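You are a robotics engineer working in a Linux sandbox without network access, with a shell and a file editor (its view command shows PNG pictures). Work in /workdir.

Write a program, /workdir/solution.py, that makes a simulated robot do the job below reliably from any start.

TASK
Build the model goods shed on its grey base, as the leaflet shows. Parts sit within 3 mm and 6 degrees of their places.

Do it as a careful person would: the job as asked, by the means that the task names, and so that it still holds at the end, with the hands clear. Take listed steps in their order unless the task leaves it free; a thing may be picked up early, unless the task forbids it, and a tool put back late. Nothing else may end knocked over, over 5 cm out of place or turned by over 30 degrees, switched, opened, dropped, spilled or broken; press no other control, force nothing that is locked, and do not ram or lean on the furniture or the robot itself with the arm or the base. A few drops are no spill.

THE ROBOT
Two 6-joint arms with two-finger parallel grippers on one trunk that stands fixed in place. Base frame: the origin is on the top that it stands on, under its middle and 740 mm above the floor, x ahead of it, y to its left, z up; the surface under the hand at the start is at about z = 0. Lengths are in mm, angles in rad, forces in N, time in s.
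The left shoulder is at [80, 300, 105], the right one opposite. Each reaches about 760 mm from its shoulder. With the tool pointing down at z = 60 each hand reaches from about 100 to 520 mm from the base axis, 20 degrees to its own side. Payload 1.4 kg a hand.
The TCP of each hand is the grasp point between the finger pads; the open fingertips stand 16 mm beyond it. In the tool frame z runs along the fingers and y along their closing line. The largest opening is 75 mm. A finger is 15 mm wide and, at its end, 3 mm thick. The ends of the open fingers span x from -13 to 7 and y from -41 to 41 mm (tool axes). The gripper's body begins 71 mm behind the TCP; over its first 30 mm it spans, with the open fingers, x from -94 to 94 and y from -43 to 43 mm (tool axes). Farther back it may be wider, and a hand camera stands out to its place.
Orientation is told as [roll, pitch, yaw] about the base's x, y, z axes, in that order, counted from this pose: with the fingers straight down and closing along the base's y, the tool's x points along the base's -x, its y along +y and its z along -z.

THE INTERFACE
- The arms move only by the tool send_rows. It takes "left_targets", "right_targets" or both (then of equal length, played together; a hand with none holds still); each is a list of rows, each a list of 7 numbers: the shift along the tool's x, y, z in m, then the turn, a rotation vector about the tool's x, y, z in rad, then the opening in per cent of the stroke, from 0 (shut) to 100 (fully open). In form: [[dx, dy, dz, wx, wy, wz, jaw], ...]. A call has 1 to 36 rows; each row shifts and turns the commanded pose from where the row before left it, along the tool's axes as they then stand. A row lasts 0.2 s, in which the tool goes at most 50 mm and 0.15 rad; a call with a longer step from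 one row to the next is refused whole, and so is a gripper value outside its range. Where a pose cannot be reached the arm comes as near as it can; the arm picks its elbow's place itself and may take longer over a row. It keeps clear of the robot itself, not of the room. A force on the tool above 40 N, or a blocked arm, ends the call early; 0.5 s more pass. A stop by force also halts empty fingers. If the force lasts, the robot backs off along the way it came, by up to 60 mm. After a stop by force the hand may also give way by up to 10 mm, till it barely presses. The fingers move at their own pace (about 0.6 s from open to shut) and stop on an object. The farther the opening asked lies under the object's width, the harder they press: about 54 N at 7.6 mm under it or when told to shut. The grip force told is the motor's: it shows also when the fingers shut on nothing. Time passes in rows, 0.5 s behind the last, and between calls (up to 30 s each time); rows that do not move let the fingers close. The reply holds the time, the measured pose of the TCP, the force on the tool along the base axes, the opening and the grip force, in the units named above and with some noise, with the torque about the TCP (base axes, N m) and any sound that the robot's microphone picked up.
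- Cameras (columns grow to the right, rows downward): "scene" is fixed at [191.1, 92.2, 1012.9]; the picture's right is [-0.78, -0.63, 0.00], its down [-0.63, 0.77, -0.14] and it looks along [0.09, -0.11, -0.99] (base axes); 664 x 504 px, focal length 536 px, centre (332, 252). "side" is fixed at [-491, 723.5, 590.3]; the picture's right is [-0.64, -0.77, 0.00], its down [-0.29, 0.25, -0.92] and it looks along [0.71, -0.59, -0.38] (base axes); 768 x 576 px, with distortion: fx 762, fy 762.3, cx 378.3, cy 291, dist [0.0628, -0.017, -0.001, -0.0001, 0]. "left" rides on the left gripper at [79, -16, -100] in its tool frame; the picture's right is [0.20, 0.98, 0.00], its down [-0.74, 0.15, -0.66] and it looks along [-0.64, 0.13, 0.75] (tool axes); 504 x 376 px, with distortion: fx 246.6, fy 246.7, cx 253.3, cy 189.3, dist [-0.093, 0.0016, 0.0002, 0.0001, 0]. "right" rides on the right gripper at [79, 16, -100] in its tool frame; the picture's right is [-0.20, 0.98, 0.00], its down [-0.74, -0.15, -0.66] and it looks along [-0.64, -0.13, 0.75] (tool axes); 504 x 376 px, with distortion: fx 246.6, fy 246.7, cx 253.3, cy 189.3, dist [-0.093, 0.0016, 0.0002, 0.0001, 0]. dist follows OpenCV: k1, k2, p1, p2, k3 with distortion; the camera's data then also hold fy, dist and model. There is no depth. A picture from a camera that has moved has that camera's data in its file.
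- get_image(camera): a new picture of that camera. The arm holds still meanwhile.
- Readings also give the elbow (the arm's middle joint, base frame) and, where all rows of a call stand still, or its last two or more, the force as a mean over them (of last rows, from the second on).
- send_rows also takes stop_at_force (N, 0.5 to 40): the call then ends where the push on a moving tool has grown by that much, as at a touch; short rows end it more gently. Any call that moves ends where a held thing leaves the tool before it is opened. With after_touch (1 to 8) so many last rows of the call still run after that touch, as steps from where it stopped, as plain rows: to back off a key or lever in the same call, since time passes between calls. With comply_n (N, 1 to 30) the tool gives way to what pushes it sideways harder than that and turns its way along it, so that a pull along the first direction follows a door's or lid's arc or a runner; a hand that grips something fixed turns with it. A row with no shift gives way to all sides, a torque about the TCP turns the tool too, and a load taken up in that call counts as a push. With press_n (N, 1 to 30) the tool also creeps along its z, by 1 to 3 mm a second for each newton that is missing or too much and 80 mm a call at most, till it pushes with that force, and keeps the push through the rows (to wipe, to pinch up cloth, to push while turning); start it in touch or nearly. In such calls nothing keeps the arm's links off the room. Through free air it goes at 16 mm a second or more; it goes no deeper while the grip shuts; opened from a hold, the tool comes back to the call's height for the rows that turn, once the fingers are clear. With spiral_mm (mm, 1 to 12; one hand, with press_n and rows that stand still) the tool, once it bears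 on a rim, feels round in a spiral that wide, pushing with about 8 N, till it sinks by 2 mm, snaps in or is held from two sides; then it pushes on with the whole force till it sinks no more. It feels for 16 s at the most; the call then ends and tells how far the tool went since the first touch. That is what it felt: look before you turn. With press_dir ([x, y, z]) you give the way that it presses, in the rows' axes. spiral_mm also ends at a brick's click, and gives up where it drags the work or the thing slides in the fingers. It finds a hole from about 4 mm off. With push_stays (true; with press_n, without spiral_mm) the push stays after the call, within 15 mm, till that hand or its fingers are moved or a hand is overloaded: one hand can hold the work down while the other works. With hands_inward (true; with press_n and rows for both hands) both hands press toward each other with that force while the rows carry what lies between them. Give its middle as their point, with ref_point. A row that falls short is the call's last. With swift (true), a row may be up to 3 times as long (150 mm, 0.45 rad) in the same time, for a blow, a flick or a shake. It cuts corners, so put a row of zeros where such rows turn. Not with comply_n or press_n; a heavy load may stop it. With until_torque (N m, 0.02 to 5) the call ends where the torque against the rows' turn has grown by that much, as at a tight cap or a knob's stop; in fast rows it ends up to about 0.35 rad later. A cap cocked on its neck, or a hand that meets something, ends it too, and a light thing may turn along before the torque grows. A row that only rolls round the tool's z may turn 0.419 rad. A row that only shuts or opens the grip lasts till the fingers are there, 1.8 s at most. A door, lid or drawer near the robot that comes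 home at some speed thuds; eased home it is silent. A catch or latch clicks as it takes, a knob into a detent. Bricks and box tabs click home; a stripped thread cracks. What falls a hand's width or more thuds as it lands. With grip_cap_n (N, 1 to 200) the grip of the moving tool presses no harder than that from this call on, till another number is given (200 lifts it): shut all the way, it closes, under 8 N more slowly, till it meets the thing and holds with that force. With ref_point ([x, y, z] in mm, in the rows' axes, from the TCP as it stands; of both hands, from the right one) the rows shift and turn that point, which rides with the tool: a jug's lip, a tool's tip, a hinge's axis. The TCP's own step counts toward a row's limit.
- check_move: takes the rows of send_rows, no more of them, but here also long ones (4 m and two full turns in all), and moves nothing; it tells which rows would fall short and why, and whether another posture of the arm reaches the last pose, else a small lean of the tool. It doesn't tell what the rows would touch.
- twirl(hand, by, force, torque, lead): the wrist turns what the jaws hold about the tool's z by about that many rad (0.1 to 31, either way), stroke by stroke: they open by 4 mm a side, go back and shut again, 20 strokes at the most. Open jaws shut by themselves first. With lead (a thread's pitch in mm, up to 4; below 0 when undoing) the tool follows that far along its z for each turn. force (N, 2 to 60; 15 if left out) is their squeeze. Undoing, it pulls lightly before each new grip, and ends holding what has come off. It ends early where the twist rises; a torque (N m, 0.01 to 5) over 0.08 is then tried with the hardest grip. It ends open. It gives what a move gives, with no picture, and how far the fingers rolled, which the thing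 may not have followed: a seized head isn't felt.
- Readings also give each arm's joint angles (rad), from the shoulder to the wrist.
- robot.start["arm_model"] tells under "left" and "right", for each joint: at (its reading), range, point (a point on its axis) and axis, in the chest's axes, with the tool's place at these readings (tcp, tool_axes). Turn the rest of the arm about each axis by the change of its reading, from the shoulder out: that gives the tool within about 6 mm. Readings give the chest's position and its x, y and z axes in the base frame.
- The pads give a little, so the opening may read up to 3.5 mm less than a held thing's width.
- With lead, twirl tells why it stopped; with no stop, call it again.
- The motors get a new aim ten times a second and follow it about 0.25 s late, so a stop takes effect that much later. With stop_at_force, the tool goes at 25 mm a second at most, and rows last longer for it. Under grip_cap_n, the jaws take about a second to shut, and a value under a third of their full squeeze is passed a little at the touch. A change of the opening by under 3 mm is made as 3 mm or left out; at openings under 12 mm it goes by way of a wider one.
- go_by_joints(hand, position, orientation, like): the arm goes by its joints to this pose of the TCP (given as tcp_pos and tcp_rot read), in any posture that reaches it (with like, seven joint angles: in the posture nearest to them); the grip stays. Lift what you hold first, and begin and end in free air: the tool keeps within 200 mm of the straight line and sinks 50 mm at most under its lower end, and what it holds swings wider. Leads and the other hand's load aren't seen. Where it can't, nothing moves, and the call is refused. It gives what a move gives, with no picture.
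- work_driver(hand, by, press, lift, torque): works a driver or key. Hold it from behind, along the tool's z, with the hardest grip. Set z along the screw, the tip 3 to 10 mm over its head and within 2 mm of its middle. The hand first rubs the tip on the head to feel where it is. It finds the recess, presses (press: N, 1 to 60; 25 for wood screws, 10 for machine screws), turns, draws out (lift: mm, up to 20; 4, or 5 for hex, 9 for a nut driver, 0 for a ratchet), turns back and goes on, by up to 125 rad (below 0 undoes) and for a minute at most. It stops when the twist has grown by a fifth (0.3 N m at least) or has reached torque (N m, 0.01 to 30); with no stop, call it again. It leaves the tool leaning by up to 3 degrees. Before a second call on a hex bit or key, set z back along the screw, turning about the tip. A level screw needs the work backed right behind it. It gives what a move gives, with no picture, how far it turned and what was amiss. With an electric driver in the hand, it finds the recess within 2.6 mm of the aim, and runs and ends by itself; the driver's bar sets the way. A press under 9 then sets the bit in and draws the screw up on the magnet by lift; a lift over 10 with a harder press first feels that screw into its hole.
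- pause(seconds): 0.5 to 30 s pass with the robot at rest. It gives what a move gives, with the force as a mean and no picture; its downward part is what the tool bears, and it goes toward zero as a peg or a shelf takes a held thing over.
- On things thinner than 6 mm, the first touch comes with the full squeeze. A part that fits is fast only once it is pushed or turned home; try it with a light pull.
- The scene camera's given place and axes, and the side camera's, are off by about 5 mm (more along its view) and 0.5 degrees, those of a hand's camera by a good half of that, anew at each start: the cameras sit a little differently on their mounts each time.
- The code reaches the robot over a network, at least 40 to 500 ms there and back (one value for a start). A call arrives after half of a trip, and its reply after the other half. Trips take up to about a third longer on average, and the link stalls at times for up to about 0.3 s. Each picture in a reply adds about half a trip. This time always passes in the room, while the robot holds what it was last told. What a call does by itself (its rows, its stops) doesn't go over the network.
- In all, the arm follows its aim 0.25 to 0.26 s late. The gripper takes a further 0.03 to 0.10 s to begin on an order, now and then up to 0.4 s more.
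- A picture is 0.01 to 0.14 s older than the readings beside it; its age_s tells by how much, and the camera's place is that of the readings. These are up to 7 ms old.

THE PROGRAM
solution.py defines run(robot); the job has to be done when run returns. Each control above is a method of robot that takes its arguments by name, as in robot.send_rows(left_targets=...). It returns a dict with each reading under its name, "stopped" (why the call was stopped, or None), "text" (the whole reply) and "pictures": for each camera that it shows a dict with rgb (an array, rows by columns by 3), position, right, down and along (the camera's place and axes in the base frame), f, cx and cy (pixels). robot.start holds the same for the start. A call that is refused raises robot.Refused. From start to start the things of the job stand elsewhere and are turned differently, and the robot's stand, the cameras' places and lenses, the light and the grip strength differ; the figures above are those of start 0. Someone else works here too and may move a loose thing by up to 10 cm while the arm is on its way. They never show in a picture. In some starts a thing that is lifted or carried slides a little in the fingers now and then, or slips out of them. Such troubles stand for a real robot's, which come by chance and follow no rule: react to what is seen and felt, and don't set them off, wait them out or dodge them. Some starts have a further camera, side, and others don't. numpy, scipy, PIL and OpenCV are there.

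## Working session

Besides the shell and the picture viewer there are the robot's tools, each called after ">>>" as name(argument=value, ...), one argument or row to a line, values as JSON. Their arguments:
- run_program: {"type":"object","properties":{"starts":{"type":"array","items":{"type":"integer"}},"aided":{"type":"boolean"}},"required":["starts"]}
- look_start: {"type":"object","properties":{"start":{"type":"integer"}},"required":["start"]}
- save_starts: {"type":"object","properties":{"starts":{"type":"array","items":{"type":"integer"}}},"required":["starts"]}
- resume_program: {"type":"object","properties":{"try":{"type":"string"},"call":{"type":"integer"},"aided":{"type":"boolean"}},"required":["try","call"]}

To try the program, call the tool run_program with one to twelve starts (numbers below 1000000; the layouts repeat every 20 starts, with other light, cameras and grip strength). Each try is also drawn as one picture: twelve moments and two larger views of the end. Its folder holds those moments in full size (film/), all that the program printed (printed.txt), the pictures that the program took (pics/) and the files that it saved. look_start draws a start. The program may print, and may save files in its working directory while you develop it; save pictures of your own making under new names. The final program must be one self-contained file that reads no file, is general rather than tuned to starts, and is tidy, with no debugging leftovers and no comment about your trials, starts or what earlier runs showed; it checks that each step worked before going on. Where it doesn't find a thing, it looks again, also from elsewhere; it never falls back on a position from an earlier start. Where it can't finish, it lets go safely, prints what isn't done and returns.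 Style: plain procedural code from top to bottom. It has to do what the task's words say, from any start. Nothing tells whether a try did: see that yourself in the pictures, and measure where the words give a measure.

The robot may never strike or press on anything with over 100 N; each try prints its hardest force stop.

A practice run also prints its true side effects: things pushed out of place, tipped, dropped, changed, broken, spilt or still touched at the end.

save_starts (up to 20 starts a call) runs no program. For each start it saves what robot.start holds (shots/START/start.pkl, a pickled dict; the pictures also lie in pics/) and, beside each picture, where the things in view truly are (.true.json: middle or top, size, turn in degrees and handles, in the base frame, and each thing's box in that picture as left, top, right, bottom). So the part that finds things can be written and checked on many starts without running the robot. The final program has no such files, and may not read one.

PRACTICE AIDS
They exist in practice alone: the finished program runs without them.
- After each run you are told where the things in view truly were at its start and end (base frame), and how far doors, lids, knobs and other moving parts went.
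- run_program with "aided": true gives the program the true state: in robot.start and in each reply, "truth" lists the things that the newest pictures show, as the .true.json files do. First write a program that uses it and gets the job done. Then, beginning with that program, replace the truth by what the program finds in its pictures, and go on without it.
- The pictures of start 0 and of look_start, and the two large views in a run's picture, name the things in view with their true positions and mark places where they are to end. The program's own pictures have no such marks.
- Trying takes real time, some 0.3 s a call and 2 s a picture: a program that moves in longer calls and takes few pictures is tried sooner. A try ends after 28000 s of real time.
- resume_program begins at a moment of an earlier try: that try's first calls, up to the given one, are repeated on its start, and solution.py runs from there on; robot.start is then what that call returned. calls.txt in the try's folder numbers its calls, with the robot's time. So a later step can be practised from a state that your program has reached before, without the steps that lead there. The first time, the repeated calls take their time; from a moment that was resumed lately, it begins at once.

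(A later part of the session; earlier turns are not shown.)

```bash
cd /workdir; cat dev/src/i_grasp.py dev/src/k_run.py
```

```text
# ---------------------------------------------------------------- choosing a grasp

# Where the pads may press each kind of part: the point, the turn that takes the part's y axis to
# their closing line, the part's width there, and how far beyond the TCP that point may lie.
ON_Y, ON_X, ON_MINUS_Y = turn("z", np.array([0, 90, 180]) * DEG)
PANEL_EDGES = [((0, 0, z), ON_X, 58.8, (12, 15, 18)) for z in (30, 45)]
PANEL_HOLDS = [((x, 0, z), ON_Y, 5.5, (0, 8)) for x in (-8, 0, 8) for z in (44, 48, 53)] + PANEL_EDGES
GABLE_HOLDS = ([((x, 0, z), ON_Y, 5.5, (0,)) for x in (-8, 0, 8) for z in (42, 54, 66)]
               + [((0, 0, z), ON_X, 70.8, (12, 15, 18)) for z in (35, 55)])
HOLDS = {
    "post": [((0, 0, 57), ON_Y, 16, (0, 9, 12)), ((0, 0, 45), ON_Y, 16, (9, 12))],
    "plain": PANEL_HOLDS, "window": PANEL_HOLDS, "gable": GABLE_HOLDS, "partition": GABLE_HOLDS,
    "door": [((x, 0, z), ON_Y, width, depths) for x in (-8, 0, 8) for z, width, depths in ((45, 11.4, (0, 8)), (55, 5.5, (9,)))] + PANEL_EDGES,
    "beam": [((x, 0, 7.5), way, width, (9.5, 11.5, 13.5)) for x in (-68, -42, -32, -24, -17, 17, 24, 32, 42, 68)
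             for way, width in ((ON_Y, 10), (turn("x", 90 * DEG), 15))],
    "roof": [((50, 0, 46), ON_MINUS_Y, 27.8, (5, 8)), ((-47, 0, 46), ON_Y, 21.8, (6.5, 9)),
             *[((x, 0, 46), ON_MINUS_Y if x > 0 else ON_Y, 12, (9, 11)) for x in (-25, -10, 10, 25)],
             *[((x, 46 * side, 8.6), turn("x", 55 * side * DEG) @ way, 4, (8,))
               for x in (-35, 0, 35) for side in (-1, 1) for way in (ON_Y, ON_MINUS_Y)]],
    "chimney": [((0, 0, 36), ON_Y, 21.8, (-8, 0, 7, 10))],
    "vent": [((0, 0, 23), way, width, (0, 4, 9, 12)) for way, width in ((ON_Y, 17), (ON_X, 24.8))],
    "barrel": [((x, 0, 22), ON_Y, 21.4, (0, 5, 9)) for x in (-2.5, 0, 2.5)],
    "pot": [((0, 0, 19), ON_Y, 13.3, (3, 6, 9)), ((0, 0, 14), ON_Y, 13.3, (11, 13))],
}
# A fallen part is laid down flat for a new grasp, but these two are let go leaning by so many degrees, so far
# above the table, and then tip upright.
TIPS = {"beam": (27, 9), "roof": (40, 3)}
PAD = np.array([(x, 0, z) for x in np.linspace(-4, 7, 6) for z in np.linspace(-12, 13, 18)])
LEANS = at(z=8) @ turn("x", np.array([0, -12, 12]) * DEG) @ at(z=-8)  # a loose part follows pads that close leaning by this
JAW_ROOM = 15.0  # by how much the fingers open wider than the part
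SETBACKS = {hand: [] for hand in HANDS}  # poses of each hand in which it has failed to take or set a part


def grasps(name):
    """The poses of the TCP on a part in which a hand touches it with the pads alone, the part's
    width at each, and how firm each is: the more of the pads it covers, the firmer."""
    found, form = [], FRAMES[name]["form"]
    tilts = turn("y", np.arange(-180, 180, 10) * DEG) @ DOWN
    for point, way, width, depths in HOLDS[kind_of(name)]:
        balls = np.concatenate([hand_balls(hand, [width + 2]) for hand in HANDS])
        for depth in depths:
            poses = at(*point) @ way @ tilts @ at(z=-depth)
            poses = poses[gaps(apply(poses, balls[:, :3]), balls[:, 3], form["pieces"]) > 0]
            covered = (gaps(apply(poses, PAD)[:, :, None], 0, form["hulls"]) < 0).mean(1) ** 0.5
            found += [(T, width, share * (1 - length(point[:2]) / 300)) for T, share in zip(poses, covered)]
    poses, widths, firmness = map(np.array, zip(*found))
    return poses, widths, firmness / firmness.max()


def headroom(name, T, grasp):
    """How far the hand must rise from this grasp to be clear above the part in pose T."""
    top = apply(T, FRAMES[name]["form"]["outline"])[..., 2].max(-1)
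    return top + 28 - (T @ grasp)[..., 2, 3]


def ease(hand, name, T, poses, widths, entry=None):
    """From 0 to 1, for each turn of the part that looks the same and each grasp: how well the hand
    takes the part from pose T or, given the depth of its seat, sets it there."""
    poses = symmetries(name)[:, None] @ poses
    worth, tools, hulls = np.zeros(poses.shape[:2]), T @ poses, obstacles(hand, [name])
    middle = apply(T, FRAMES[name]["form"]["outline"]).mean(0) + (0, 0, (entry or 0) + 5)
    downward = (tools[..., 2, 2] < 0.05) & (np.abs(tools[..., 2, 0]) < 0.92) & (np.abs(tools[..., 2, 1]) < (2 if name in TIPS else 0.45))
    for width in np.unique(widths):
        some = np.nonzero(downward & (widths == width))
        heights = (np.full(len(some[0]), entry + 10) if entry else headroom(name, T, poses[some]))[:, None] * (0, 0.2, 0.5, 1)
        q = joints_at(hand, at(z=heights, yaw=0 * heights) @ tools[some][:, None])
        openings = width, min(width + JAW_ROOM, STROKE)
        clear = np.interp(room_in_joints(hand, q).min(-1), (0.01, 0.02, 0.05, 0.1), (0, 0.45, 0.7, 1))
        clear[clear > 0] *= np.interp(clearance(hand, q[clear > 0, 0], openings, hulls[:1]), (-2.5, -1, 1, 5), (0, 0.4, 0.75, 1))
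        clear[clear > 0] *= np.interp(clearance(hand, q[clear > 0], openings, hulls[1:]).min(1), (-7, -1, 1, 3, 8), (0, 0.03, 0.3, 0.65, 1))
        upright = np.exp(-(np.arcsin(-tools[some][:, 2, 0]) - 5 * DEG) ** 2)
        sight = np.linspace((tools[some] @ FRAMES[hand + " camera"]["T"])[:, :3, 3], middle, 14, axis=1)[:, :-2]
        seen = np.interp(gaps(sight, 0, hulls), (-3, 3), (0.65, 1)) if entry else 1
        worth[some] = clear * upright * seen
    for failed in SETBACKS[hand]:
        unlike = np.square((tools - failed)[..., :3, :] / (0.6, 0.6, 0.6, 40)).sum((-1, -2))
        worth *= 1 - 0.7 * np.exp(-unlike)
    return worth


def spare_places(name):
    """Places (support, pose on it, depth) where a part can be put down for a new grasp: free places
    in its rack, and free spots on the table, where it stands up or, if it has fallen over, lies."""
    form, hulls = FRAMES[name]["form"], obstacles(None, family(name))[1:]
    places = [(rack, place, 10) for other, (rack, place) in RACKED.items()
              if name in RACKED and rack == RACKED[name][0] and (other == name or FRAMES[other]["parent"] == "base")
              and FRAMES[other]["form"]["high"][0] >= form["high"][0]]
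    filling = np.concatenate([form["outline"], (form["outline"] + form["outline"].mean(0)) / 2])
    for lean, height in [(0, 0)] + [TIPS.get(name, (90, 0))] * int(lean_of(where(name)) > 30 * DEG):
        spots = RANDOM.uniform(*np.clip(round_the_mat(), (130, -900), (500, 900)), (3000, 2))
        poses = at(*spots.T, yaw=RANDOM.uniform(-np.pi, np.pi, len(spots))) @ turn("x", RANDOM.choice((-lean, lean), len(spots)) * DEG)
        poses[:, 2, 3] = height - apply(poses[0], form["outline"])[:, 2].min()
        free, count = gaps(apply(poses, filling), 0, hulls), 40 if lean else 5 + 50 // len(symmetries(name))
        places += [(None, poses[k], 8) for k in np.argsort(-np.minimum(free, 25), kind="stable")[:count] if free[k] > 8]
    return places


def pose_of(place):
    return where(place[0]) @ place[1] if place[0] else place[1]


def steadiness(name, place):
    """Less than 1 where a wall would stand free on its edge."""
    return 0.5 if name in RACK_SLOTS and not place[0] and lean_of(place[1]) < 45 * DEG else 1.0


def plan_move(name, goal):
    """The best next move of a part toward its goal: the hand, the grasp, the lean in which to take it, the part's width
    there and the place to bring it to, which is a spare one if no grasp serves both for taking it and for the goal."""
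    poses, widths, firmness = grasps(name)

    def eases(T, entry=None, lean=LEANS[0]):
        return np.array([ease(hand, name, T, poses @ lean, widths, entry) for hand in HANDS])

    def link(start, end):
        """How well each hand and grasp serves for a move, given its ease at either end."""
        return start.max(1) * end.max(1) * firmness

    def through(start, stop):
        """The worth of the whole way to the goal by a stop."""
        return link(start, stop["in"]).max() * stop["share"] * stop["onward"]

    takes = [eases(where(name))]
    if takes[0].max() < 0.4 and not FRAMES[name]["parent"]:
        takes += [0.6 * (widths < 30) * eases(where(name), None, lean) for lean in LEANS[1:]]
    here, stops = np.max(takes, 0), [{"place": goal, "in": eases(pose_of(goal), goal[2]), "share": 1.0, "onward": 1.0}]
    wanted = 0.22 * (here * firmness).max() * (stops[0]["in"] * firmness).max()
    for place in [] if through(here, stops[0]) >= wanted else spare_places(name):
        out = eases(pose_of(place))
        stops.append({"place": place, "in": eases(pose_of(place), place[2]), "out": out,
                      "share": 0.5 * steadiness(name, place), "onward": through(out, stops[0])})
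        if through(here, stops[-1]) > 1.4 * wanted:
            break
    for stop in stops[1:]:
        stop["onward"] = max(through(stop["out"], other) for other in stops)
    stop = max(stops, key=lambda stop: through(here, stop))
    side, k = np.unravel_index(link(here, stop["in"]).argmax(), (len(HANDS), len(poses)))
    lean, way = np.unravel_index(np.array(takes)[:, side, :, k].argmax(), (len(takes), here.shape[1]))
    before, after = symmetries(name)[[way, stop["in"][side, :, k].argmax()]]
    support, T, entry = stop["place"]
    move = list(HANDS)[side], before @ poses[k], LEANS[lean], widths[k], (support, T @ after @ inverse(before), entry)
    say("STEP", name, move[0], round(through(here, stop), 2), "tilt", round(np.arcsin(-(where(name) @ move[1])[2, 0]) / DEG), "lean", lean, move[1][:3, 3], move[3], round(firmness[k], 2), move[4][0], move[4][1][:3, 3], round(lean_of(T) / DEG))
    return move if through(here, stop) > 0 else None


def access(name, T):
    """From 0 to 1: how well the better hand takes a part from this pose."""
    poses, widths, _ = grasps(name)
    return max(ease(hand, name, T, poses, widths).max() for hand in HANDS)


def plan_drag(name):
    """For a loose part that is hard to get at: a hand, its pose with the shut fingertips on the part's middle,
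    and the shift along the table that frees the part. None if no shift helps."""
    T, hulls, now = where(name), obstacles(None, family(name))[1:], access(name, where(name))
    if now > 0.25 or FRAMES[name]["parent"]:
        return None
    outline, middle = apply(T, FRAMES[name]["form"]["outline"]), apply(T, skin_of(name)[:, :3]).mean(0)
    top = 1e3 - cast(at(*middle[:2], 1e3), np.array([(0, 0, -1.0)]), [name])[0][0]
    shifts = apply(turn("z", np.arange(24) * 15 * DEG), [(way, 0, 0) for way in range(0, 121, 10)])
    free = gaps(outline + shifts[:, :, None], 0, hulls)
    passable = np.cumprod(free > min(free[0, 0], 2) - 1.5, 1) > 0
    tools = at(*middle[:2], top, RANDOM.uniform(-np.pi, np.pi, 150)) @ turn("y", RANDOM.normal(0, 15, 150) * DEG) @ DOWN @ at(z=-14)
    plans = [(2 * now + 0.02, None)]
    for way, far in np.argwhere(passable & (np.arange(13) % 4 == 0)):
        shift = shifts[way, far]
        stations = pose(np.tile(np.eye(3), (4, 1, 1)), [(0, 0, 30), (0, 0, 0), shift / 2, shift])
        gain = far and access(name, stations[3] @ T) * np.interp(free[way, far], (-5, 15), (0.6, 1)) * (1 - far / 60)
        for hand in HANDS if gain > max(map(first, plans)) else ():
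            q = joints_at(hand, stations @ tools[:, None])
            room = clearance(hand, np.nan_to_num(q), [0], obstacles(hand, [name])[1:]).min(1)
            fits = np.interp(room, (-3, 2, 12), (0, 0.6, 1)) * np.clip(room_in_joints(hand, q).min(1) / 0.08, 0, 1) * np.exp(-4 * tools[:, 2, 0] ** 2)
            plans.append((gain * fits.max(), (hand, tools[fits.argmax()], shift)))
    say("DRAG", name, round(now, 2), round(max(plans, key=first)[0], 2), max(plans, key=first)[1] and max(plans, key=first)[1][::2])
    return max(plans, key=first)[1]


def spare_place(hand, name):
    """The best place to put down the part that this hand holds."""
    grasp, width = where(hand, name)[None], np.array([ARMS[hand]["width"]])
    worths = [(worth * steadiness(name, place), (place[0], place[1] @ turned, place[2])) for place in spare_places(name)
              for worth, turned in zip(ease(hand, name, pose_of(place), grasp, width, place[2])[:, 0], symmetries(name))]
    return max(worths, key=first)[1]


def run(robot):
    if not survey(robot):
        print("Not done: the kit is not to be seen.")
        return
    try:
        for name in ("post rack", "wall rack", *LOOSE):
            locate(robot, name)
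        build(robot)
    except robot.Refused as refusal:
        print("The robot refused a move:", refusal)
    for hand in HANDS:
        set_aside(robot, hand)
        park(robot, hand)
    print("Not done: " + ", ".join(undone()) if undone() else "The shed is built.")
```

```bash
cd /workdir; cat dev/src/j_build.py
```

```text
# ---------------------------------------------------------------- taking and setting parts

GRIP_FORCE = 50.0
CLOSING = spread(0.2, 3.0, 0.2, 3.0, 0.2, 3.0)
BUMPED = spread(0.5, 0.5, 0.02, 0.01, 0.01, 0.3)
DRAGGED = spread(1.2, 0.3, 0.1, 0.05, 0.05, 0.2)
PRESSED = spread(1.0, 1.0, 1.5, 0.4, 0.4, 0.2)
RELEASED = spread(0.7, 0.7, 1.0, 1.2, 1.2, 1.2)
# How far off a part may be along its x and y and still enter its seat, if it is not a wall.
PLAY = {"post": (0.5, 0.5), "beam": (9.0, 1.0), "roof": (9.0, 3.0), "chimney": (0.7, 0.7), "vent": (0.6, 0.5),
        "barrel": (0.6, 0.6), "pot": (0.9, 0.9)}
SLIDING = ("beam", "roof")  # nothing centres these along the shed
# Ways into a seat, as the height over the rim, the shift and the lean in degrees. A wall dips one
# corner into its groove and is pushed over to that side, so that the other corner clears its post.
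STRAIGHT = [(height, 0, 0) for height in (5, 4, 1.5, -1, -4, -6.5, -9)]
CORNER_FIRST = [(5, -1.5, 6), (3, -1.5, 6), (1, -1.5, 6), (-2, -1.5, 6), (-4.5, -1.5, 6), (-4.5, -1.5, 6), (-4.5, 1, 6),
                (-4.5, 1, 6), (-7.5, 1, 5.5), (-10, 0.6, 3), (-12, 0, 0)]


def holds(hand):
    return ARMS[hand]["held"] is not None


def rise(robot, hand, height):
    """Lifts the hand straight up by this much, or as far as the joints and the things above it allow."""
    path = line(hand, where(hand), at(z=height) @ where(hand), 9.0)
    free = clearance(hand, np.nan_to_num([ARMS[hand]["q"], *path]), [ARMS[hand]["opening"]], obstacles(hand))
    usable = (room_in_joints(hand, path) > -0.01) & (free[1:] > min(free[0], 2) - 2.5)
    if not usable.all(): say("  rise cut", round(height), int(np.cumprod(usable).sum()), len(usable), free.min().round(1))
    return follow(robot, hand, path[np.cumprod(usable).astype(bool)], free=False)


def relax(robot, hand):
    """Takes the push off the arm without moving it."""
    arm = ARMS[hand]
    arm["side"] = np.zeros(6)
    send_aims(robot, hand, [arm["read"] + arm["bias"]], 1)


def approach(robot, hand, name, grasp, height, within):
    """Brings the open hand to this height over its grasp, looking and correcting till it is about that near.
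    Where that takes long, it lifts the fingertips off whatever they may drag on."""
    for patience in (1.0, 1.2, 1.7, 2.3, 3.0):
        goal = at(z=height) @ where(name) @ grasp
        say("  approach", round(height), six(offset(where(hand), goal)), six(doubt(name, hand)))
        if length(goal[:3, 3] - where(hand)[:3, 3]) < within * patience:
            return True
        if patience > 1.5 and not height:
            go_straight(robot, hand, at(z=4) @ goal)
        moved = go_straight(robot, hand, goal)
        if not (look(robot, hand, name if height else None) and moved) or where(hand)[2, 3] > goal[2, 3] + 12:
            break
    return False


def take(robot, hand, name, grasp, lean, width):
    """Picks a part up. True if the hand holds it."""
    arm, grip, reach = ARMS[hand], hand + " grip", grasp @ lean
    lift = headroom(name, where(name), reach)
    arm.update(jaw=width + JAW_ROOM, width=width)
    if not (travel(robot, hand, joints_at(hand, at(z=lift) @ where(name) @ reach)) and look(robot, hand, name)
            and approach(robot, hand, name, reach, lift, 3.5)):
        return False
    lying, tight = lean_of(where(name)) > 45 * DEG, width + JAW_ROOM > STROKE
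    near = (not tight or approach(robot, hand, name, reach, 10, 1.2)) and approach(robot, hand, name, reach, 0, 1.5)
    if near:
        if lying:
            go_straight(robot, hand, at(z=-2.5) @ where(name) @ reach, free=False)
        relax(robot, hand)
        set_jaws(robot, hand, 0, grip_cap_n=GRIP_FORCE)
        send_aims(robot, hand, [], 4)
    say("  opening", arm["opening"], width)
    if not (near and width - 4 < arm["opening"] < width + 2):
        set_jaws(robot, hand, width + JAW_ROOM)
        rise(robot, hand, lift)
        FRAMES[name]["sure"] = False
        return False
    if FRAMES[name]["parent"]:
        loosen(FRAMES[name]["parent"], BUMPED)
    put(grip, grasp, np.zeros((6, 6)), name)
    hang(grip, hand)
    put(name, inverse(grasp), np.zeros((6, 6)), grip)
    loosen(grip, CLOSING)
    settle(grip, np.eye(4), (30, 0.15, 30, 0.3, 30, 0.4), hand)
    say("  grip", six(offset(np.eye(4), FRAMES[grip]["T"])), six(doubt(grip, hand)))
    arm["held"] = name
    rise(robot, hand, max(30, 100 - where(name)[2, 3]))
    return holds(hand)


def insert(robot, hand, name, support, seat, entry):
    """Brings the held part down into its seat; where it meets the rim, lifts it and aims where
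    the seat is likeliest to be after all. True if it has gone in."""
    form, slides = FRAMES[name]["form"], support and name in SLIDING

    def corner(side):
        return at(side * form["high"][0])

    def poses(path, side, aside=(0, 0)):
        """The part's poses along a path of its lower corner on this side."""
        heights, shifts, leans = np.array(path, float).T
        part = corner(side) @ at(side * shifts + aside[0], aside[1], yaw=0 * shifts) @ turn("y", side * leans * DEG) @ corner(-side)
        return at(z=np.maximum(entry + heights, -4), yaw=0 * heights) @ pose_of((support, seat)) @ part

    def joints(*way):
        return joints_at(hand, poses(*way) @ where(hand, name))

    def height():
        return (apply(where(name), form["outline"]) - apply(pose_of((support, seat)), form["outline"]))[:, 2].max()

    def watch():
        seen = holds(hand) and look(robot, hand, support, may_hide=True, room=max(height(), 0))
        say("  seen", seen, six(offset(seat, where(name, support))), round(height(), 1), doubt(name, support)[:3], "grip", six(offset(np.eye(4), FRAMES[hand + " grip"]["T"])))
        return seen

    def lower(path):
        """Returns how high the part has stopped, by the readings or the picture, whichever says higher; None if unseen."""
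        follow(robot, hand, path, free=False)
        say("  lowered, by readings", six(offset(seat, where(name, support))), round(height(), 1), aim, side, "missed", missed)
        felt = height()
        loosen(hand, PRESSED)
        for thing in lineage(support):
            loosen(thing, DRAGGED if thing in SLIDING else BUMPED)
        seen = watch()
        loosen(hand, PRESSED)
        return max(felt, height()) if seen else None

    near = 1 if where(hand + " camera", name)[0, 3] > 0 else -1
    sides = (near, -near, 0) if support and name in RACK_SLOTS else (0,)
    side = max(sides, key=lambda side: min(room_in_joints(hand, joints(CORNER_FIRST, side)).min(), 0.02))
    path = CORNER_FIRST if side else STRAIGHT
    asides = np.array(list(itertools.product((0, -12, 12), repeat=2)))
    hovers = np.array([joints([(gap, *path[0][1:]) for gap in (30, 20, 10)], side, aside) for aside in asides])
    free = clearance(hand, np.nan_to_num(hovers), [ARMS[hand]["width"]], obstacles(hand), load_of(hand))
    worth = 1000 * np.minimum(room_in_joints(hand, hovers), 0.02) + np.minimum(free, 18) - 0.3 * length(asides)[:, None]
    if not (travel(robot, hand, hovers.reshape(-1, 6)[worth.argmax()]) and watch()):
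        return False
    entered, play = max(entry / 2, entry - 4.5), PLAY.get(kind_of(name), (1.3, 2.0) if side else (0.6, 2.0))
    aims = np.array(list(itertools.product(np.linspace(-2.5, 2.5, 21), repeat=2)))
    hits = np.exp(-np.square((aims[:, None] - aims) / np.hypot(play, 0.5)).sum(2))
    chances, drift = (1 + np.square(aims / 0.9).sum(1)) ** -2, np.zeros(2)
    for attempt in range(10):
        aim = aims[(hits @ chances).argmax()] - drift
        follow(robot, hand, np.linspace(ARMS[hand]["q"], joints(path, side, aim)[0], 5)[1:])
        if not watch() or attempt and height() > entry + 15:
            say("NOTE unseen or blocked", name, attempt + 1)
            return False
        follow(robot, hand, joints(path, side, aim)[1:3], free=False)
        missed = 0.7 * offset(poses(path, side, aim)[2] @ corner(side), where(name) @ corner(side))[:2]
        stop = lower(joints(path, side, aim)[3:]) if holds(hand) else None
        for _ in range(2):
            if stop is not None and 3 < stop < entered:
                heights = np.linspace(height() - entry, -4 - entry, int(abs(height()) / 6) + 2)[1:]
                stop = lower(joints([(z, 0, 0) for z in heights], 0, aim))
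        if stop is None:
            say("NOTE unseen", name, attempt + 1)
            return False
        if slides:
            missed[0] = offset(seat, where(name, support))[0] - aim[0]
        if stop < min(3.5 + 0.3 * attempt, entry / 2) and not (slides and abs(aim[0] + missed[0]) > 0.9 + 0.2 * attempt):
            say("TAPS", name, attempt + 1)
            return True
        drift = np.clip(drift + 0.5 * (missed - drift), -2.5, 2.5)
        chances *= 1 - 0.8 * (stop > entered) * np.exp(-np.square((aims - aim - missed) / play).sum(1))
        loosen(hand + " grip", 2 * CREEP)
        rise(robot, hand, entry + 12 - height())
    return False


def let_go(robot, hand, support):
    """Opens the fingers, leaves the part on this support, lifts the hand off it and looks at it.
    A finger that lies under the part is drawn out first."""
    arm = ARMS[hand]
    name = arm["held"]
    relax(robot, hand)
    hang(name, support)
    loosen(name, RELEASED)
    arm["held"] = None
    set_jaws(robot, hand, arm["width"] + JAW_ROOM)
    if not support and name in RACK_SLOTS and lean_of(where(name)) < 0.5: say("NOTE stood", name, hand, picture(robot, hand)["n"])
    if abs(where(hand)[2, 1]) > 0.5:
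        go_straight(robot, hand, where(hand) @ at(z=-40), free=False)
    rise(robot, hand, headroom(name, where(name), where(hand, name)))
    look(robot, hand, name)


def deliver(robot, hand, place):
    """Sets the held part into this place and lets it go; where that fails, lifts it clear again."""
    name = ARMS[hand]["held"]
    if insert(robot, hand, name, *place):
        let_go(robot, hand, place[0])
    elif holds(hand):
        SETBACKS[hand].append(pose_of(place) @ where(hand, name))
        rise(robot, hand, max(place[2] + 10 + pose_of(place)[2, 3] - where(name)[2, 3], 5))


def set_aside(robot, hand):
    """Puts down what the hand holds, in a spare place or else on whatever is below it."""
    for _ in range(4):
        if holds(hand):
            say("NOTE aside", ARMS[hand]["held"])
            deliver(robot, hand, spare_place(hand, ARMS[hand]["held"]))
    if holds(hand):
        path = line(hand, where(hand), at(z=-300) @ where(hand), 3.0)
        free = clearance(hand, path, [ARMS[hand]["width"]], obstacles(hand), load_of(hand)) > 0
        follow(robot, hand, path[np.cumprod(free).astype(bool)], free=False)
        let_go(robot, hand, None)


def drag(robot, name, hand, tool, shift):
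    """Presses the shut fingertips lightly on a part and draws it along the table."""
    touch, ARMS[hand]["jaw"] = inverse(where(name)) @ tool, 0
    if travel(robot, hand, joints_at(hand, at(z=30) @ tool)) and look(robot, hand, name) and approach(robot, hand, name, touch, 30, 3.5):
        pressed = at(z=-8) @ where(name) @ touch
        go_straight(robot, hand, pressed, free=False)
        say("  pressed", six(offset(where(hand), pressed)))
        go_straight(robot, hand, at(*shift) @ pressed, 5.0, free=False)
        say("  dragged", six(offset(where(hand), at(*shift) @ pressed)))
        rise(robot, hand, 40)
        put(name, at(*shift) @ where(name), TUMBLED)


def move_part(robot, name, goal):
    """Makes one move of a part toward its goal. One that does not go in is put down for a new grasp."""
    freeing = plan_drag(name)
    if freeing:
        return drag(robot, name, *freeing)
    move = plan_move(name, goal)
    if not move:
        return
    hand, grasp, lean, width, place = move
    tool = where(name) @ grasp @ lean
    if take(robot, hand, name, grasp, lean, width):
        deliver(robot, hand, place)
        set_aside(robot, hand)
    else:
        SETBACKS[hand].append(tool)


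# ---------------------------------------------------------------- the job

# The leaflet's steps: each part with what it sits on, its seat there, and how far above the seat it enters.
STEPS = {
    **{f"post {number}": ("base", at(x, y, 5), 13) for number, (x, y) in enumerate(SOCKETS, 1)},
    "partition": ("base", at(-10, 0, DECK, np.pi / 2), 61.5),
    "gable 1": ("base", at(-78, 0, DECK, np.pi / 2), 61.5),
    "gable 2": ("base", at(58, 0, DECK, np.pi / 2), 61.5),
    "plain": ("base", at(-44, 40, DECK), 61.5),
    "window 1": ("base", at(24, 40, DECK), 61.5),
    "door": ("base", at(-44, -40, DECK), 61.5),
    "window 2": ("base", at(24, -40, DECK), 61.5),
    "beam": ("base", at(-10, 0, 98), 12),
    "roof": ("base", at(-10, 0, 75), 12),
    "chimney": ("roof", at(50, 0, 43.2), 9),
    "vent": ("roof", at(-47, 0, 43.2), 9),
    "barrel": ("base", at(85, -36, 12.2), 5.8),
    "pot": ("chimney", at(0, 0, 36), 5.7),
}


def nearest_seat(name):
    support, seat, _ = STEPS[name]
    return min(seat @ symmetries(name), key=lambda T: length(offset(T, where(name, support))[3:]))


def seated(name, slack=2.1):
    """Whether the part has been seen in its seat; one that can slide there may be off along the shed by this slack."""
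    miss = offset(nearest_seat(name), where(name, STEPS[name][0]))
    return (FRAMES[name]["sure"] and name in things() and abs(miss[0]) < (slack if name in SLIDING else 3.2) and abs(miss[1]) < 3.2
            and -5 < miss[2] < 3.2 and length(miss[3:5]) < 5.5 * DEG and (abs(miss[5]) < 5.5 * DEG or len(symmetries(name)) > 4))


def build_step(robot, name):
    """Sets one part, in several moves if need be. True if it has been seen in its seat."""
    support, slack = STEPS[name][0], 2.1
    for moves in range(24):
        if not all(FRAMES[thing]["sure"] or locate(robot, thing) for thing in (support, name)):
            break
        if name not in RACKED and FRAMES[name]["parent"] == support:
            gauge(robot, name, support)
        say("  seated?", name, FRAMES[name]["sure"], six(offset(nearest_seat(name), where(name, support))), six(doubt(name, support)))
        if seated(name, slack):
            hang(name, support)
            along, about = 5 if name in SLIDING else 0.5, 1.5 if len(symmetries(name)) < 5 else 30
            settle(name, nearest_seat(name), (along, 0.5, 0.4, 0.4, 0.4, about), support)
            return True
        if FRAMES[name]["sure"]:
            move_part(robot, name, STEPS[name])
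            slack = min(1.3 + 0.2 * moves, 2.1)
    return False


def undone():
    """The parts that do not show in their seats, in the leaflet's order, apart from those that the roof covers."""
    names = list(STEPS)
    return [name for name in names[names.index("roof") if FRAMES["roof"]["parent"] else 0:] if not seated(name)]


def build(robot):
    """Takes up the first step that is undone till none is, and then checks that the roof has not slid meanwhile."""
    for _ in range(3 * len(STEPS)):
        name = (undone() + ["roof"])[0]
        checkpoint(robot, name)
        if not build_step(robot, name) or name == "roof" and not undone():
            return
```

```bash
cd /workdir; cat dev/src/f_arms.py dev/src/g_plan.py
```

```text
# ---------------------------------------------------------------- the arms

HANDS = {"left": 1, "right": -1}
ARMS = {}
FOOT = (60.0, 300.0, 105.0)
SHOULDER, UPPER_ARM, FOREARM, FOREARM_BEND, WRIST = 20.0, 264.0, 252.24, 0.2402, 74.1
DOWN = np.diag([-1.0, 1.0, -1.0, 1.0])
WRIST_TO_TCP = at(44.0, 0.0, 166.2)
LOWEST = np.array([-2.58, -1.536, 0.45, -1.536, -1.536, -2.059])
HIGHEST = np.array([2.58, 2.059, 3.054, 1.536, 1.536, 2.059])
FRICTION = np.array([0.005, 0.004, 0.014, 0.0095, 0.009, 0.009])  # how far each joint trails its aim
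LOADED_FRICTION = np.array([0, 0.0128, 0, 0.013, 0.02, 0])  # and how much farther for each 300 mm of the hand's lever
STROKE = 75.0
ERROR_KINDS = {"zero": [0.02, 0.04, 0.04, 0.05, 0.04, 0.03],
               "sag": [1e-4, 0.008, 0.008, 0.012, 0.012, 1e-4],
               "play": [0.003, 1e-4, 1e-4, 0.001, 0.001, 0.001]}
UNMODELLED = spread(1.0, 1.0, 1.0, 0.25, 0.25, 0.25)
JITTER = spread(0.4, 0.4, 0.3, 0.08, 0.08, 0.08)


def links(q):
    """The poses of upper arm, forearm, wrist and TCP on the arm's foot, at these joint angles."""
    q = np.moveaxis(q, -1, 0)
    upper = turn("z", q[0]) @ at(x=SHOULDER) @ turn("y", q[1])
    fore = upper @ at(z=UPPER_ARM) @ turn("y", q[2] - FOREARM_BEND)
    wrist = fore @ at(z=FOREARM) @ turn("y", q[3] + FOREARM_BEND) @ at(z=WRIST) @ turn("y", -np.pi)
    return upper, fore, wrist, wrist @ turn("x", q[4]) @ turn("z", q[5]) @ DOWN @ WRIST_TO_TCP


def joints_for(T):
    """The joint angles for these poses of the TCP on the arm's foot; nan where out of reach."""
    W = T @ inverse(WRIST_TO_TCP) @ DOWN
    heading = np.arctan2(W[..., 1, 3], W[..., 0, 3])
    M = turn("z", -heading) @ W
    pitch = np.arctan2(M[..., 0, 2], M[..., 2, 2]) + np.pi
    out, up = M[..., 0, 3] - SHOULDER - WRIST * np.sin(pitch), M[..., 2, 3] - WRIST * np.cos(pitch)
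    cosine = (out ** 2 + up ** 2 - UPPER_ARM ** 2 - FOREARM ** 2) / (2 * UPPER_ARM * FOREARM)
    bend = np.arccos(np.where(np.abs(cosine) < 1, cosine, np.nan))
    shoulder = np.arctan2(out, up) - np.arctan2(FOREARM * np.sin(bend), UPPER_ARM + FOREARM * np.cos(bend))
    return np.stack([heading, shoulder, bend + FOREARM_BEND, pitch - shoulder - bend - FOREARM_BEND,
                     np.arcsin(np.clip(-M[..., 1, 2], -1, 1)), np.arctan2(M[..., 1, 0], M[..., 1, 1])], -1)


def jacobian(q):
    """The shift and turn of the TCP, in the tool's axes, for each joint's turn."""
    D = inverse(links(q)[3]) @ links(q + 1e-5 * np.eye(6))[3]
    return np.c_[D[:, :3, 3], D[:, 2, 1], D[:, 0, 2], D[:, 1, 0]].T / 1e-5


def foot_of(hand):
    return at(FOOT[0], FOOT[1] * HANDS[hand], FOOT[2])


def joints_at(hand, T):
    """The true joint angles that bring the TCP to these poses of the map."""
    return joints_for(inverse(where(hand + " foot")) @ T @ inverse(FRAMES[hand]["T"]))


def error_sizes(q, side):
    """How strongly each kind of joint error acts: always, by the hand's lever, by the last move."""
    heights = apply(links(q + 1e-4 * np.eye(7, 6))[3], [(-30, 0, -110)])[:, 0, 2]
    return {"zero": np.ones(6), "sag": (heights[6] - heights[:6]) / 1e-4 / 300, "play": side}


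def joint_errors(hand, q, side):
    """How far the joints truly are from their readings."""
    return sum(FRAMES[f"{hand} {kind}"]["errors"] * size for kind, size in error_sizes(q, side).items())


def place_arm(hand):
    """Sets the arm's frame by its readings and by what is known of their errors."""
    arm = ARMS[hand]
    arm["q"] = arm["read"] + joint_errors(hand, arm["read"], arm["side"])
    sizes, J = error_sizes(arm["read"], arm["side"]), jacobian(arm["q"])
    FRAMES[hand + " arm"].update(T=links(arm["q"])[3],
                                 gain=sum(J * size @ FRAMES[f"{hand} {kind}"]["gain"] for kind, size in sizes.items()))


def room_in_joints(hand, q):
    """How far the joints stay inside their ranges, truly and by their readings."""
    read, lead = q - FRAMES[hand + " zero"]["errors"], FRICTION + 0.004
    room = np.minimum(np.minimum(q, read - lead) - LOWEST, HIGHEST - np.maximum(q, read + lead))
    return np.nan_to_num(room.min(-1), nan=-1.0)


def take_joints(hand, read):
    """Takes in new joint readings; what the error model misses fades as the posture changes."""
    arm, rows = ARMS[hand], FRAMES[hand]["rows"]
    way = length(read - arm["read"])
    if way > 0.003:
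        kept = np.exp(-way / 0.8)
        FRAMES[hand]["T"] = nudge(kept * offset(np.eye(4), FRAMES[hand]["T"]))
        COV[rows, :] *= kept
        COV[:, rows] *= kept
        loosen(hand, (1 - kept ** 2) * UNMODELLED + JITTER)
    arm["read"] = read
    place_arm(hand)


def read_pose(reply, hand):
    turned = Rotation.from_euler("xyz", reply[hand + "_tcp_rot"]).as_matrix()
    return pose(turned, reply[hand + "_tcp_pos"]) @ DOWN


def take_readings(reply):
    for hand, arm in ARMS.items():
        take_joints(hand, joints_for(inverse(foot_of(hand)) @ read_pose(reply, hand)))
        arm["opening"] = reply[hand + "_opening"]
        if arm["held"] and arm["opening"] < 0.7 * arm["width"] - 1.5:
            say("NOTE dropped", arm["held"], where(arm["held"])[:3, 3], reply["stopped"])
            hang(arm["held"], None)
            FRAMES[arm["held"]].update(absent=True, sure=False)
            arm["held"] = None
        for side in (-1, 1):
            put(f"{hand} finger {side}", at(y=side * arm["opening"] / 2), spread(0, 0.3, 0, 0, 0, 0), hand, FINGERS[side])


def enter_arms(start):
    for hand in HANDS:
        T = read_pose(start, hand)
        ARMS[hand] = {"read": joints_for(inverse(foot_of(hand)) @ T), "side": np.zeros(6), "bias": np.zeros(6), "band": FRICTION,
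                      "jaw": STROKE, "held": None}
        for kind, sizes in ERROR_KINDS.items():
            put(f"{hand} {kind}", np.eye(4), np.diag(np.square(sizes)))
        put(hand + " foot", foot_of(hand), spread(20, 20, 20, 0.4, 0.4, 0))
        put(hand + " arm", np.eye(4), np.zeros((6, 6)), hand + " foot")
        put(hand, np.eye(4), UNMODELLED, hand + " arm")
        put(hand + " grip", np.eye(4), np.zeros((6, 6)), hand)
        put(hand + " camera", inverse(T) @ camera_pose(start["pictures"][hand]), spread(2.2, 2.2, 2.8, 0.3, 0.3, 0.3), hand)
    take_readings(start)
    for hand in HANDS:
        settle(hand, where(hand), (6, 6, 6, 30, 30, 30))


# ---------------------------------------------------------------- moving

def set_aim(robot, hand):
    """Makes the pose that the arm reads its commanded pose, from which the next rows count."""
    arm = ARMS[hand]
    arm["aim"] = np.clip(arm["read"], LOWEST + 0.01, HIGHEST - 0.01)
    T = foot_of(hand) @ links(arm["aim"])[3] @ DOWN
    try:
        take_readings(robot.go_by_joints(hand=hand, position=T[:3, 3].tolist(),
                                         orientation=Rotation.from_matrix(T[:3, :3]).as_euler("xyz").tolist()))
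    except robot.Refused:
        pass


def send_aims(robot, hand, aims, rest, **options):
    """Plays these joint aims as rows. False if the robot ended that early."""
    arm, rows = ARMS[hand], []
    jaw = float(np.clip(arm["jaw"] / STROKE, 0, 1) * 100)
    for aim in aims:
        T = links(np.linspace(arm["aim"], aim, 9))[3]
        count = int(max(max(length(step[:3]) / 42, length(step[3:]) / 0.13) for step in map(offset, T, T[1:])) * 8) + 1
        T = links(np.linspace(arm["aim"], aim, count + 1))[3]
        rows += [[*(step * (0.001, 0.001, 0.001, 1, 1, 1)).tolist(), jaw] for step in map(offset, T, T[1:])]
        arm["aim"] = aim
    rows += [[0.0] * 6 + [jaw]] * rest
    for first in range(0, len(rows), 36):
        reply = robot.send_rows(**{hand + "_targets": rows[first:first + 36]}, **options)
        take_readings(reply)
        if reply["stopped"] or "out of reach" in reply["text"]:
            set_aim(robot, hand)
            return False
    return True


def friction(hand, q):
    return ARMS[hand]["band"] + LOADED_FRICTION * np.abs(error_sizes(q, 0)["sag"])


def aims_along(hand, path):
    """The aims that lead the true joints along a path: each leads its joint by the friction."""
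    arm = ARMS[hand]
    here, aim, aims = arm["q"], arm["aim"], []
    for q in path:
        moves = np.abs(q - here) > 0.0015
        side, band = np.where(moves, np.sign(q - here), arm["side"]), friction(hand, q)
        lead = side * band + arm["bias"] - joint_errors(hand, q - arm["q"] + arm["read"], side)
        if (side != arm["side"]).any():
            aims.append(np.where(moves, here + lead - 0.15 * side * band, aim))
        here, aim, arm["side"] = np.where(moves, q, here), np.where(moves, q + lead, aim), side
        aims.append(aim)
    return np.clip(aims, LOWEST + 0.003, HIGHEST - 0.003)


def follow(robot, hand, path, rest=3, free=True):
    """Leads the arm along a path of true joint angles; in free air, learns how far it trails."""
    arm = ARMS[hand]
    before = arm["read"]
    done = len(path) > 0 and not np.isnan(path).any() and send_aims(robot, hand, aims_along(hand, path), rest)
    if done and free and rest > 1:
        trailed = np.clip(arm["aim"] - arm["read"] - arm["side"] * friction(hand, arm["q"]) - arm["bias"], -0.008, 0.008)
        stuck = np.abs(arm["read"] - before) < 0.003
        arm["bias"] = arm["bias"] + np.where(stuck, 0.5 * (trailed * arm["side"] > 0), 0.2) * trailed
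        arm["band"] = np.clip(arm["band"] + 0.08 * ~stuck * trailed * arm["side"], FRICTION - 0.003, FRICTION + 0.005)
    return done


def line(hand, A, B, step=12.0):
    """The joint angles along a straight line of the TCP, without its first pose."""
    way = offset(A, B)
    count = int(max(length(way[:3]) / step, length(way[3:]) / 0.08)) + 1
    return joints_at(hand, np.array([A @ nudge(way * k / count) for k in range(1, count + 1)]))


def go_straight(robot, hand, T, step=12.0, **options):
    return follow(robot, hand, line(hand, where(hand), T, step), **options)


def set_jaws(robot, hand, opening, **options):
    ARMS[hand]["jaw"] = opening
    return send_aims(robot, hand, [], 2, **options)


# ---------------------------------------------------------------- keeping clear

def finger_balls():
    """Balls (x, y, z, radius) that fill the finger on the +y side, with its pad at y = 0."""
    heights, backs, thicknesses = np.array(FINGER_SECTIONS[::-1])[:, [0, 2, 4]].T
    balls = []
    for z in (13.5, 8, 1, -7, -16, -27, -40, -55, -72):
        radius = max(np.interp(z, heights, thicknesses) / 2, 2.0)
        front, back = 7.5 - radius, np.interp(z, heights, backs) + 0.7 * radius
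        count = int((front - back) / max(8.0, 1.6 * radius)) + 2
        balls += [(x, radius, z, radius) for x in np.linspace(back, front, count)]
    return np.array(balls)


FINGER_BALLS = finger_balls()
BODY_BALLS = np.array([(x, y, -80, 22) for x in (-72, -44, -14) for y in (-25, 0, 25)]
                      + [(x, -6 - x / 8, -122 + x / 8, 10) for x in range(0, 70, 13)]
                      + [(-44, 0, -125, 32), (-44, 0, -166, 34), (85, -17, -109, 21)])
LINK_BALLS = [np.array(balls, float) for balls in (
    [(0, 0, z, 42) for z in (90, 150, 210, 264)],
    [(-30, 0, z, 40) for z in (40, 100, 160, 220)],
    [(0, 0, WRIST, 42), (0, 0, 35, 36), (62, 0, 18, 40)])]
# The robot stops the arm about where these balls round the hand's body and each finger meet these round the arm's foot.
GUARDED_BODY = np.array([(98, -20, -108, 29), (88, -22, -59, 13), (-76, 25, -63, 41), (-76, -25, -63, 41)])
GUARDED_FINGER = np.array([(-14, -5, -54, 53), (-3, -6, 1, 34)])
GUARDED_FOOT = np.array([(2, 0, -12, 45), (-15, 0, -53, 48), (14, 66, -67, 15), (14, -66, -67, 15)])
FIXTURES = {}


def hand_balls(hand, openings):
    fingers = np.concatenate([FINGER_BALLS + (0, opening / 2, 0, 0) for opening in openings])
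    return np.concatenate([fingers, fingers * (1, -1, 1, 1), BODY_BALLS * (1, HANDS[hand], 1, 1)])


def moved_hull(planes, T):
    normals = planes[:, :3] @ T[:3, :3].T
    return np.c_[normals, planes[:, 3] - normals @ T[:3, 3]]


def hulls_of(names):
    return [moved_hull(planes, where(name)) for name in names for planes in FRAMES[name]["form"]["hulls"]]


def obstacles(hand, skip=()):
    """The planes of the convex hulls that this arm must keep clear of, apart from these things. The table comes first."""
    fixed = [hull for name, hulls in FIXTURES.items() if name != hand for hull in hulls]
    return fixed + hulls_of([name for name in scenery() if name not in ("mat", *skip)])


def gaps(centres, radii, hulls):
    """For each set of balls, the least gap to these hulls."""
    points = centres.reshape(-1, 3).T.astype(np.float32)
    least = np.full(points.shape[1], 1e3, np.float32)
    for planes in hulls:
        planes = planes.astype(np.float32)
        least = np.minimum(least, (planes[:, :3] @ points + planes[:, 3:]).max(0))
    return (least.reshape(centres.shape[:-1]) - radii).min(-1, initial=1e3)


def arm_balls(hand, q, balls):
    """The centres, at each of these joint angles, and the radii of these balls on the tool and of those on the links."""
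    *arm, tool = [where(hand + " foot") @ T for T in links(q)]
    centres = [apply(T, some[:, :3]) for T, some in zip([tool @ FRAMES[hand]["T"], *arm], [balls, *LINK_BALLS])]
    return np.concatenate(centres, -2), np.concatenate([balls, *LINK_BALLS])[:, 3]


def guard_gap(hand, q, opening):
    """How far the arm is from being stopped. An overlap counts for little: the border is blurred, and trying is harmless."""
    finger = GUARDED_FINGER + (0, opening / 2, 0, 0)
    balls = np.concatenate([GUARDED_BODY * (1, HANDS[hand], 1, 1), finger, finger * (1, -1, 1, 1)])
    centres = apply(links(q - FRAMES[hand + " zero"]["errors"])[3], balls[:, :3])
    gap = (length(centres[..., None, :] - GUARDED_FOOT[:, :3]) - balls[:, 3:] - GUARDED_FOOT[:, 3]).min((-1, -2)) - 4
    return np.maximum(gap, gap / 4)


def clearance(hand, q, openings, hulls, load=None):
    """The least gap, at each of these joint angles, between the room and the arm with its load,
    which is given as points in the tool's axes."""
    balls = hand_balls(hand, openings)
    if load is not None:
        balls = np.concatenate([np.c_[load, np.zeros(len(load))], balls])
    centres, radii = arm_balls(hand, q, balls)
    body = slice(len(balls) - len(BODY_BALLS), len(balls))
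    upper_arm = centres[..., None, len(balls):len(balls) + 4, :]
    own = (length(centres[..., body, None, :] - upper_arm).min(-1) - 45 - radii[body]).min(-1)
    beyond_shoulder = np.arange(len(radii)) != len(balls)
    return np.minimum(np.minimum(own, guard_gap(hand, q, max(openings))), gaps(centres[..., beyond_shoulder, :], radii[beyond_shoulder], hulls))


def load_of(hand):
    name = ARMS[hand]["held"]
    return apply(where(name, hand), FRAMES[name]["form"]["outline"]) if name else None


def ways_out(q):
    """Postures to pass next to this one: raised by more and more, or drawn back along the fingers."""
    back = joints_for(links(q)[3] @ at(z=-50))
    return [q - (0, lift, 0, 0, 0, 0) for lift in (0, 0.12, 0.25, 0.45)] + ([] if np.isnan(back).any() else [back])


def legs(corners):
    """About how far the hand goes from each of these postures to the next."""
    return length(np.diff(corners, axis=-2) * (330, 330, 330, 200, 200, 100)) + 1e-6


def postures_along(corners, ways):
    """The postures that lie so far along the legs between these corners."""
    sizes = legs(corners)[..., None, :]
    return corners[..., :1, :] + np.clip((ways[..., None] - np.cumsum(sizes, -1)) / sizes + 1, 0, 1) @ np.diff(corners, axis=-2)


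def route(hand, goal):
    """Joint angles that lead to the goal, clear of the room but low with a load, and slowly at either end; None if none do."""
    start, hulls, load = ARMS[hand]["q"], obstacles(hand), load_of(hand)
    openings = [max(ARMS[hand]["opening"], ARMS[hand]["jaw"])]
    ends = clearance(hand, np.array([start, goal]), openings, hulls, load)
    tries, best = np.array(list(itertools.product([start], ways_out(start), ways_out(goal), [goal]))), None
    for _ in range(12):
        total = legs(tries).sum(1)
        ways = total[:, None] * np.sin(np.linspace(0, np.pi / 2, 56)) ** 2
        q = postures_along(tries, ways)
        wanted = np.minimum(np.minimum(ends[0] + 0.25 * ways, ends[1] + 0.25 * (total[:, None] - ways)) - 2, 25)
        lack = ((wanted - clearance(hand, q, openings, hulls, load)) / (1 + np.maximum(wanted, 0) / 8)).max(1)
        heights = links(q)[3][..., 2, 3] * (load is not None)
        climb = heights.max(1) - heights[0, [0, -1]].max()
        cost = total + 2 * climb + 300 * np.maximum(lack, 0) + 1e4 * (room_in_joints(hand, tries[:, 1:3]).min(1) < -0.03)
        k = cost.argmin()
        if best is None or cost[k] < best[0]:
            best = cost[k], lack[k], climb[k], tries[k]
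        if best[1] < 0.4 and best[2] < 50:
            break
        tries = np.repeat([best[3]], 24, axis=0)
        tries[:, 1:3] += RANDOM.normal(size=(24, 2, 6)) * (0.12, 0.15, 0.2, 0.2, 0.1, 0.2) * RANDOM.uniform(0.05, 1.3, (24, 2, 1))
    say("  carry" if load is not None else "  way", ARMS[hand]["held"], ends.round(), round(best[1], 1), round(best[2]))
    marks = np.cumsum(legs(best[3]))
    slowly = np.array([way for way in (4, 12, 25, 45, 70, 100) if way < marks[-1] / 2])
    return postures_along(best[3], np.sort(np.r_[marks[:2], marks, slowly, marks[-1] - slowly])) if best[1] < 2.5 else None


def pass_through(robot, hand, goal):
    """Brings the arm to these joint angles, clear of the room; a move that ends early is planned anew."""
    for _ in range(3):
        set_aim(robot, hand)
        path = None if np.isnan(goal).any() else route(hand, goal)
        if path is not None and follow(robot, hand, path):
            return True
    return False


def park(robot, hand, heading=2.3):
    """Raises the arm and swings it out by this angle to its side, where it is out of the way."""
    parked = np.array([heading * HANDS[hand], -0.1, 1.4, 1.3, 0.0, 0.0])
    return np.abs(ARMS[hand]["q"] - parked).max() < 0.2 or pass_through(robot, hand, parked)


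def travel(robot, hand, goal):
    return all(park(robot, other) for other in HANDS if other != hand) and pass_through(robot, hand, goal)


def enter_fixtures(scene_camera):
    """The table, the arms' columns and the trunk with the pole that leans toward the fixed camera."""
    FIXTURES["table"] = [np.array([[0, 0, 1.0, -0.5]])]
    FIXTURES["trunk"] = [drum(52, (0, 110), "lead", sides=10)["planes"],
                         solid([(x + k * scene_camera[0], y + k * scene_camera[1], k * scene_camera[2])
                                for x in (-45, 45) for y in (-45, 45) for k in (0, 0.6)], "lead")["planes"]]
    FIXTURES["columns"] = [moved_hull(part["planes"], at(FOOT[0], FOOT[1] * side)) for side in HANDS.values()
                           for part in (drum(45, (0, 140), "lead", sides=10), block(70, 204, (0, 8), "lead"))]
    for hand in HANDS:
        FIXTURES[hand] = [moved_hull(drum(75, (0, 430), "lead", sides=10)["planes"], at(*foot_of(hand)[:2, 3]))]
```

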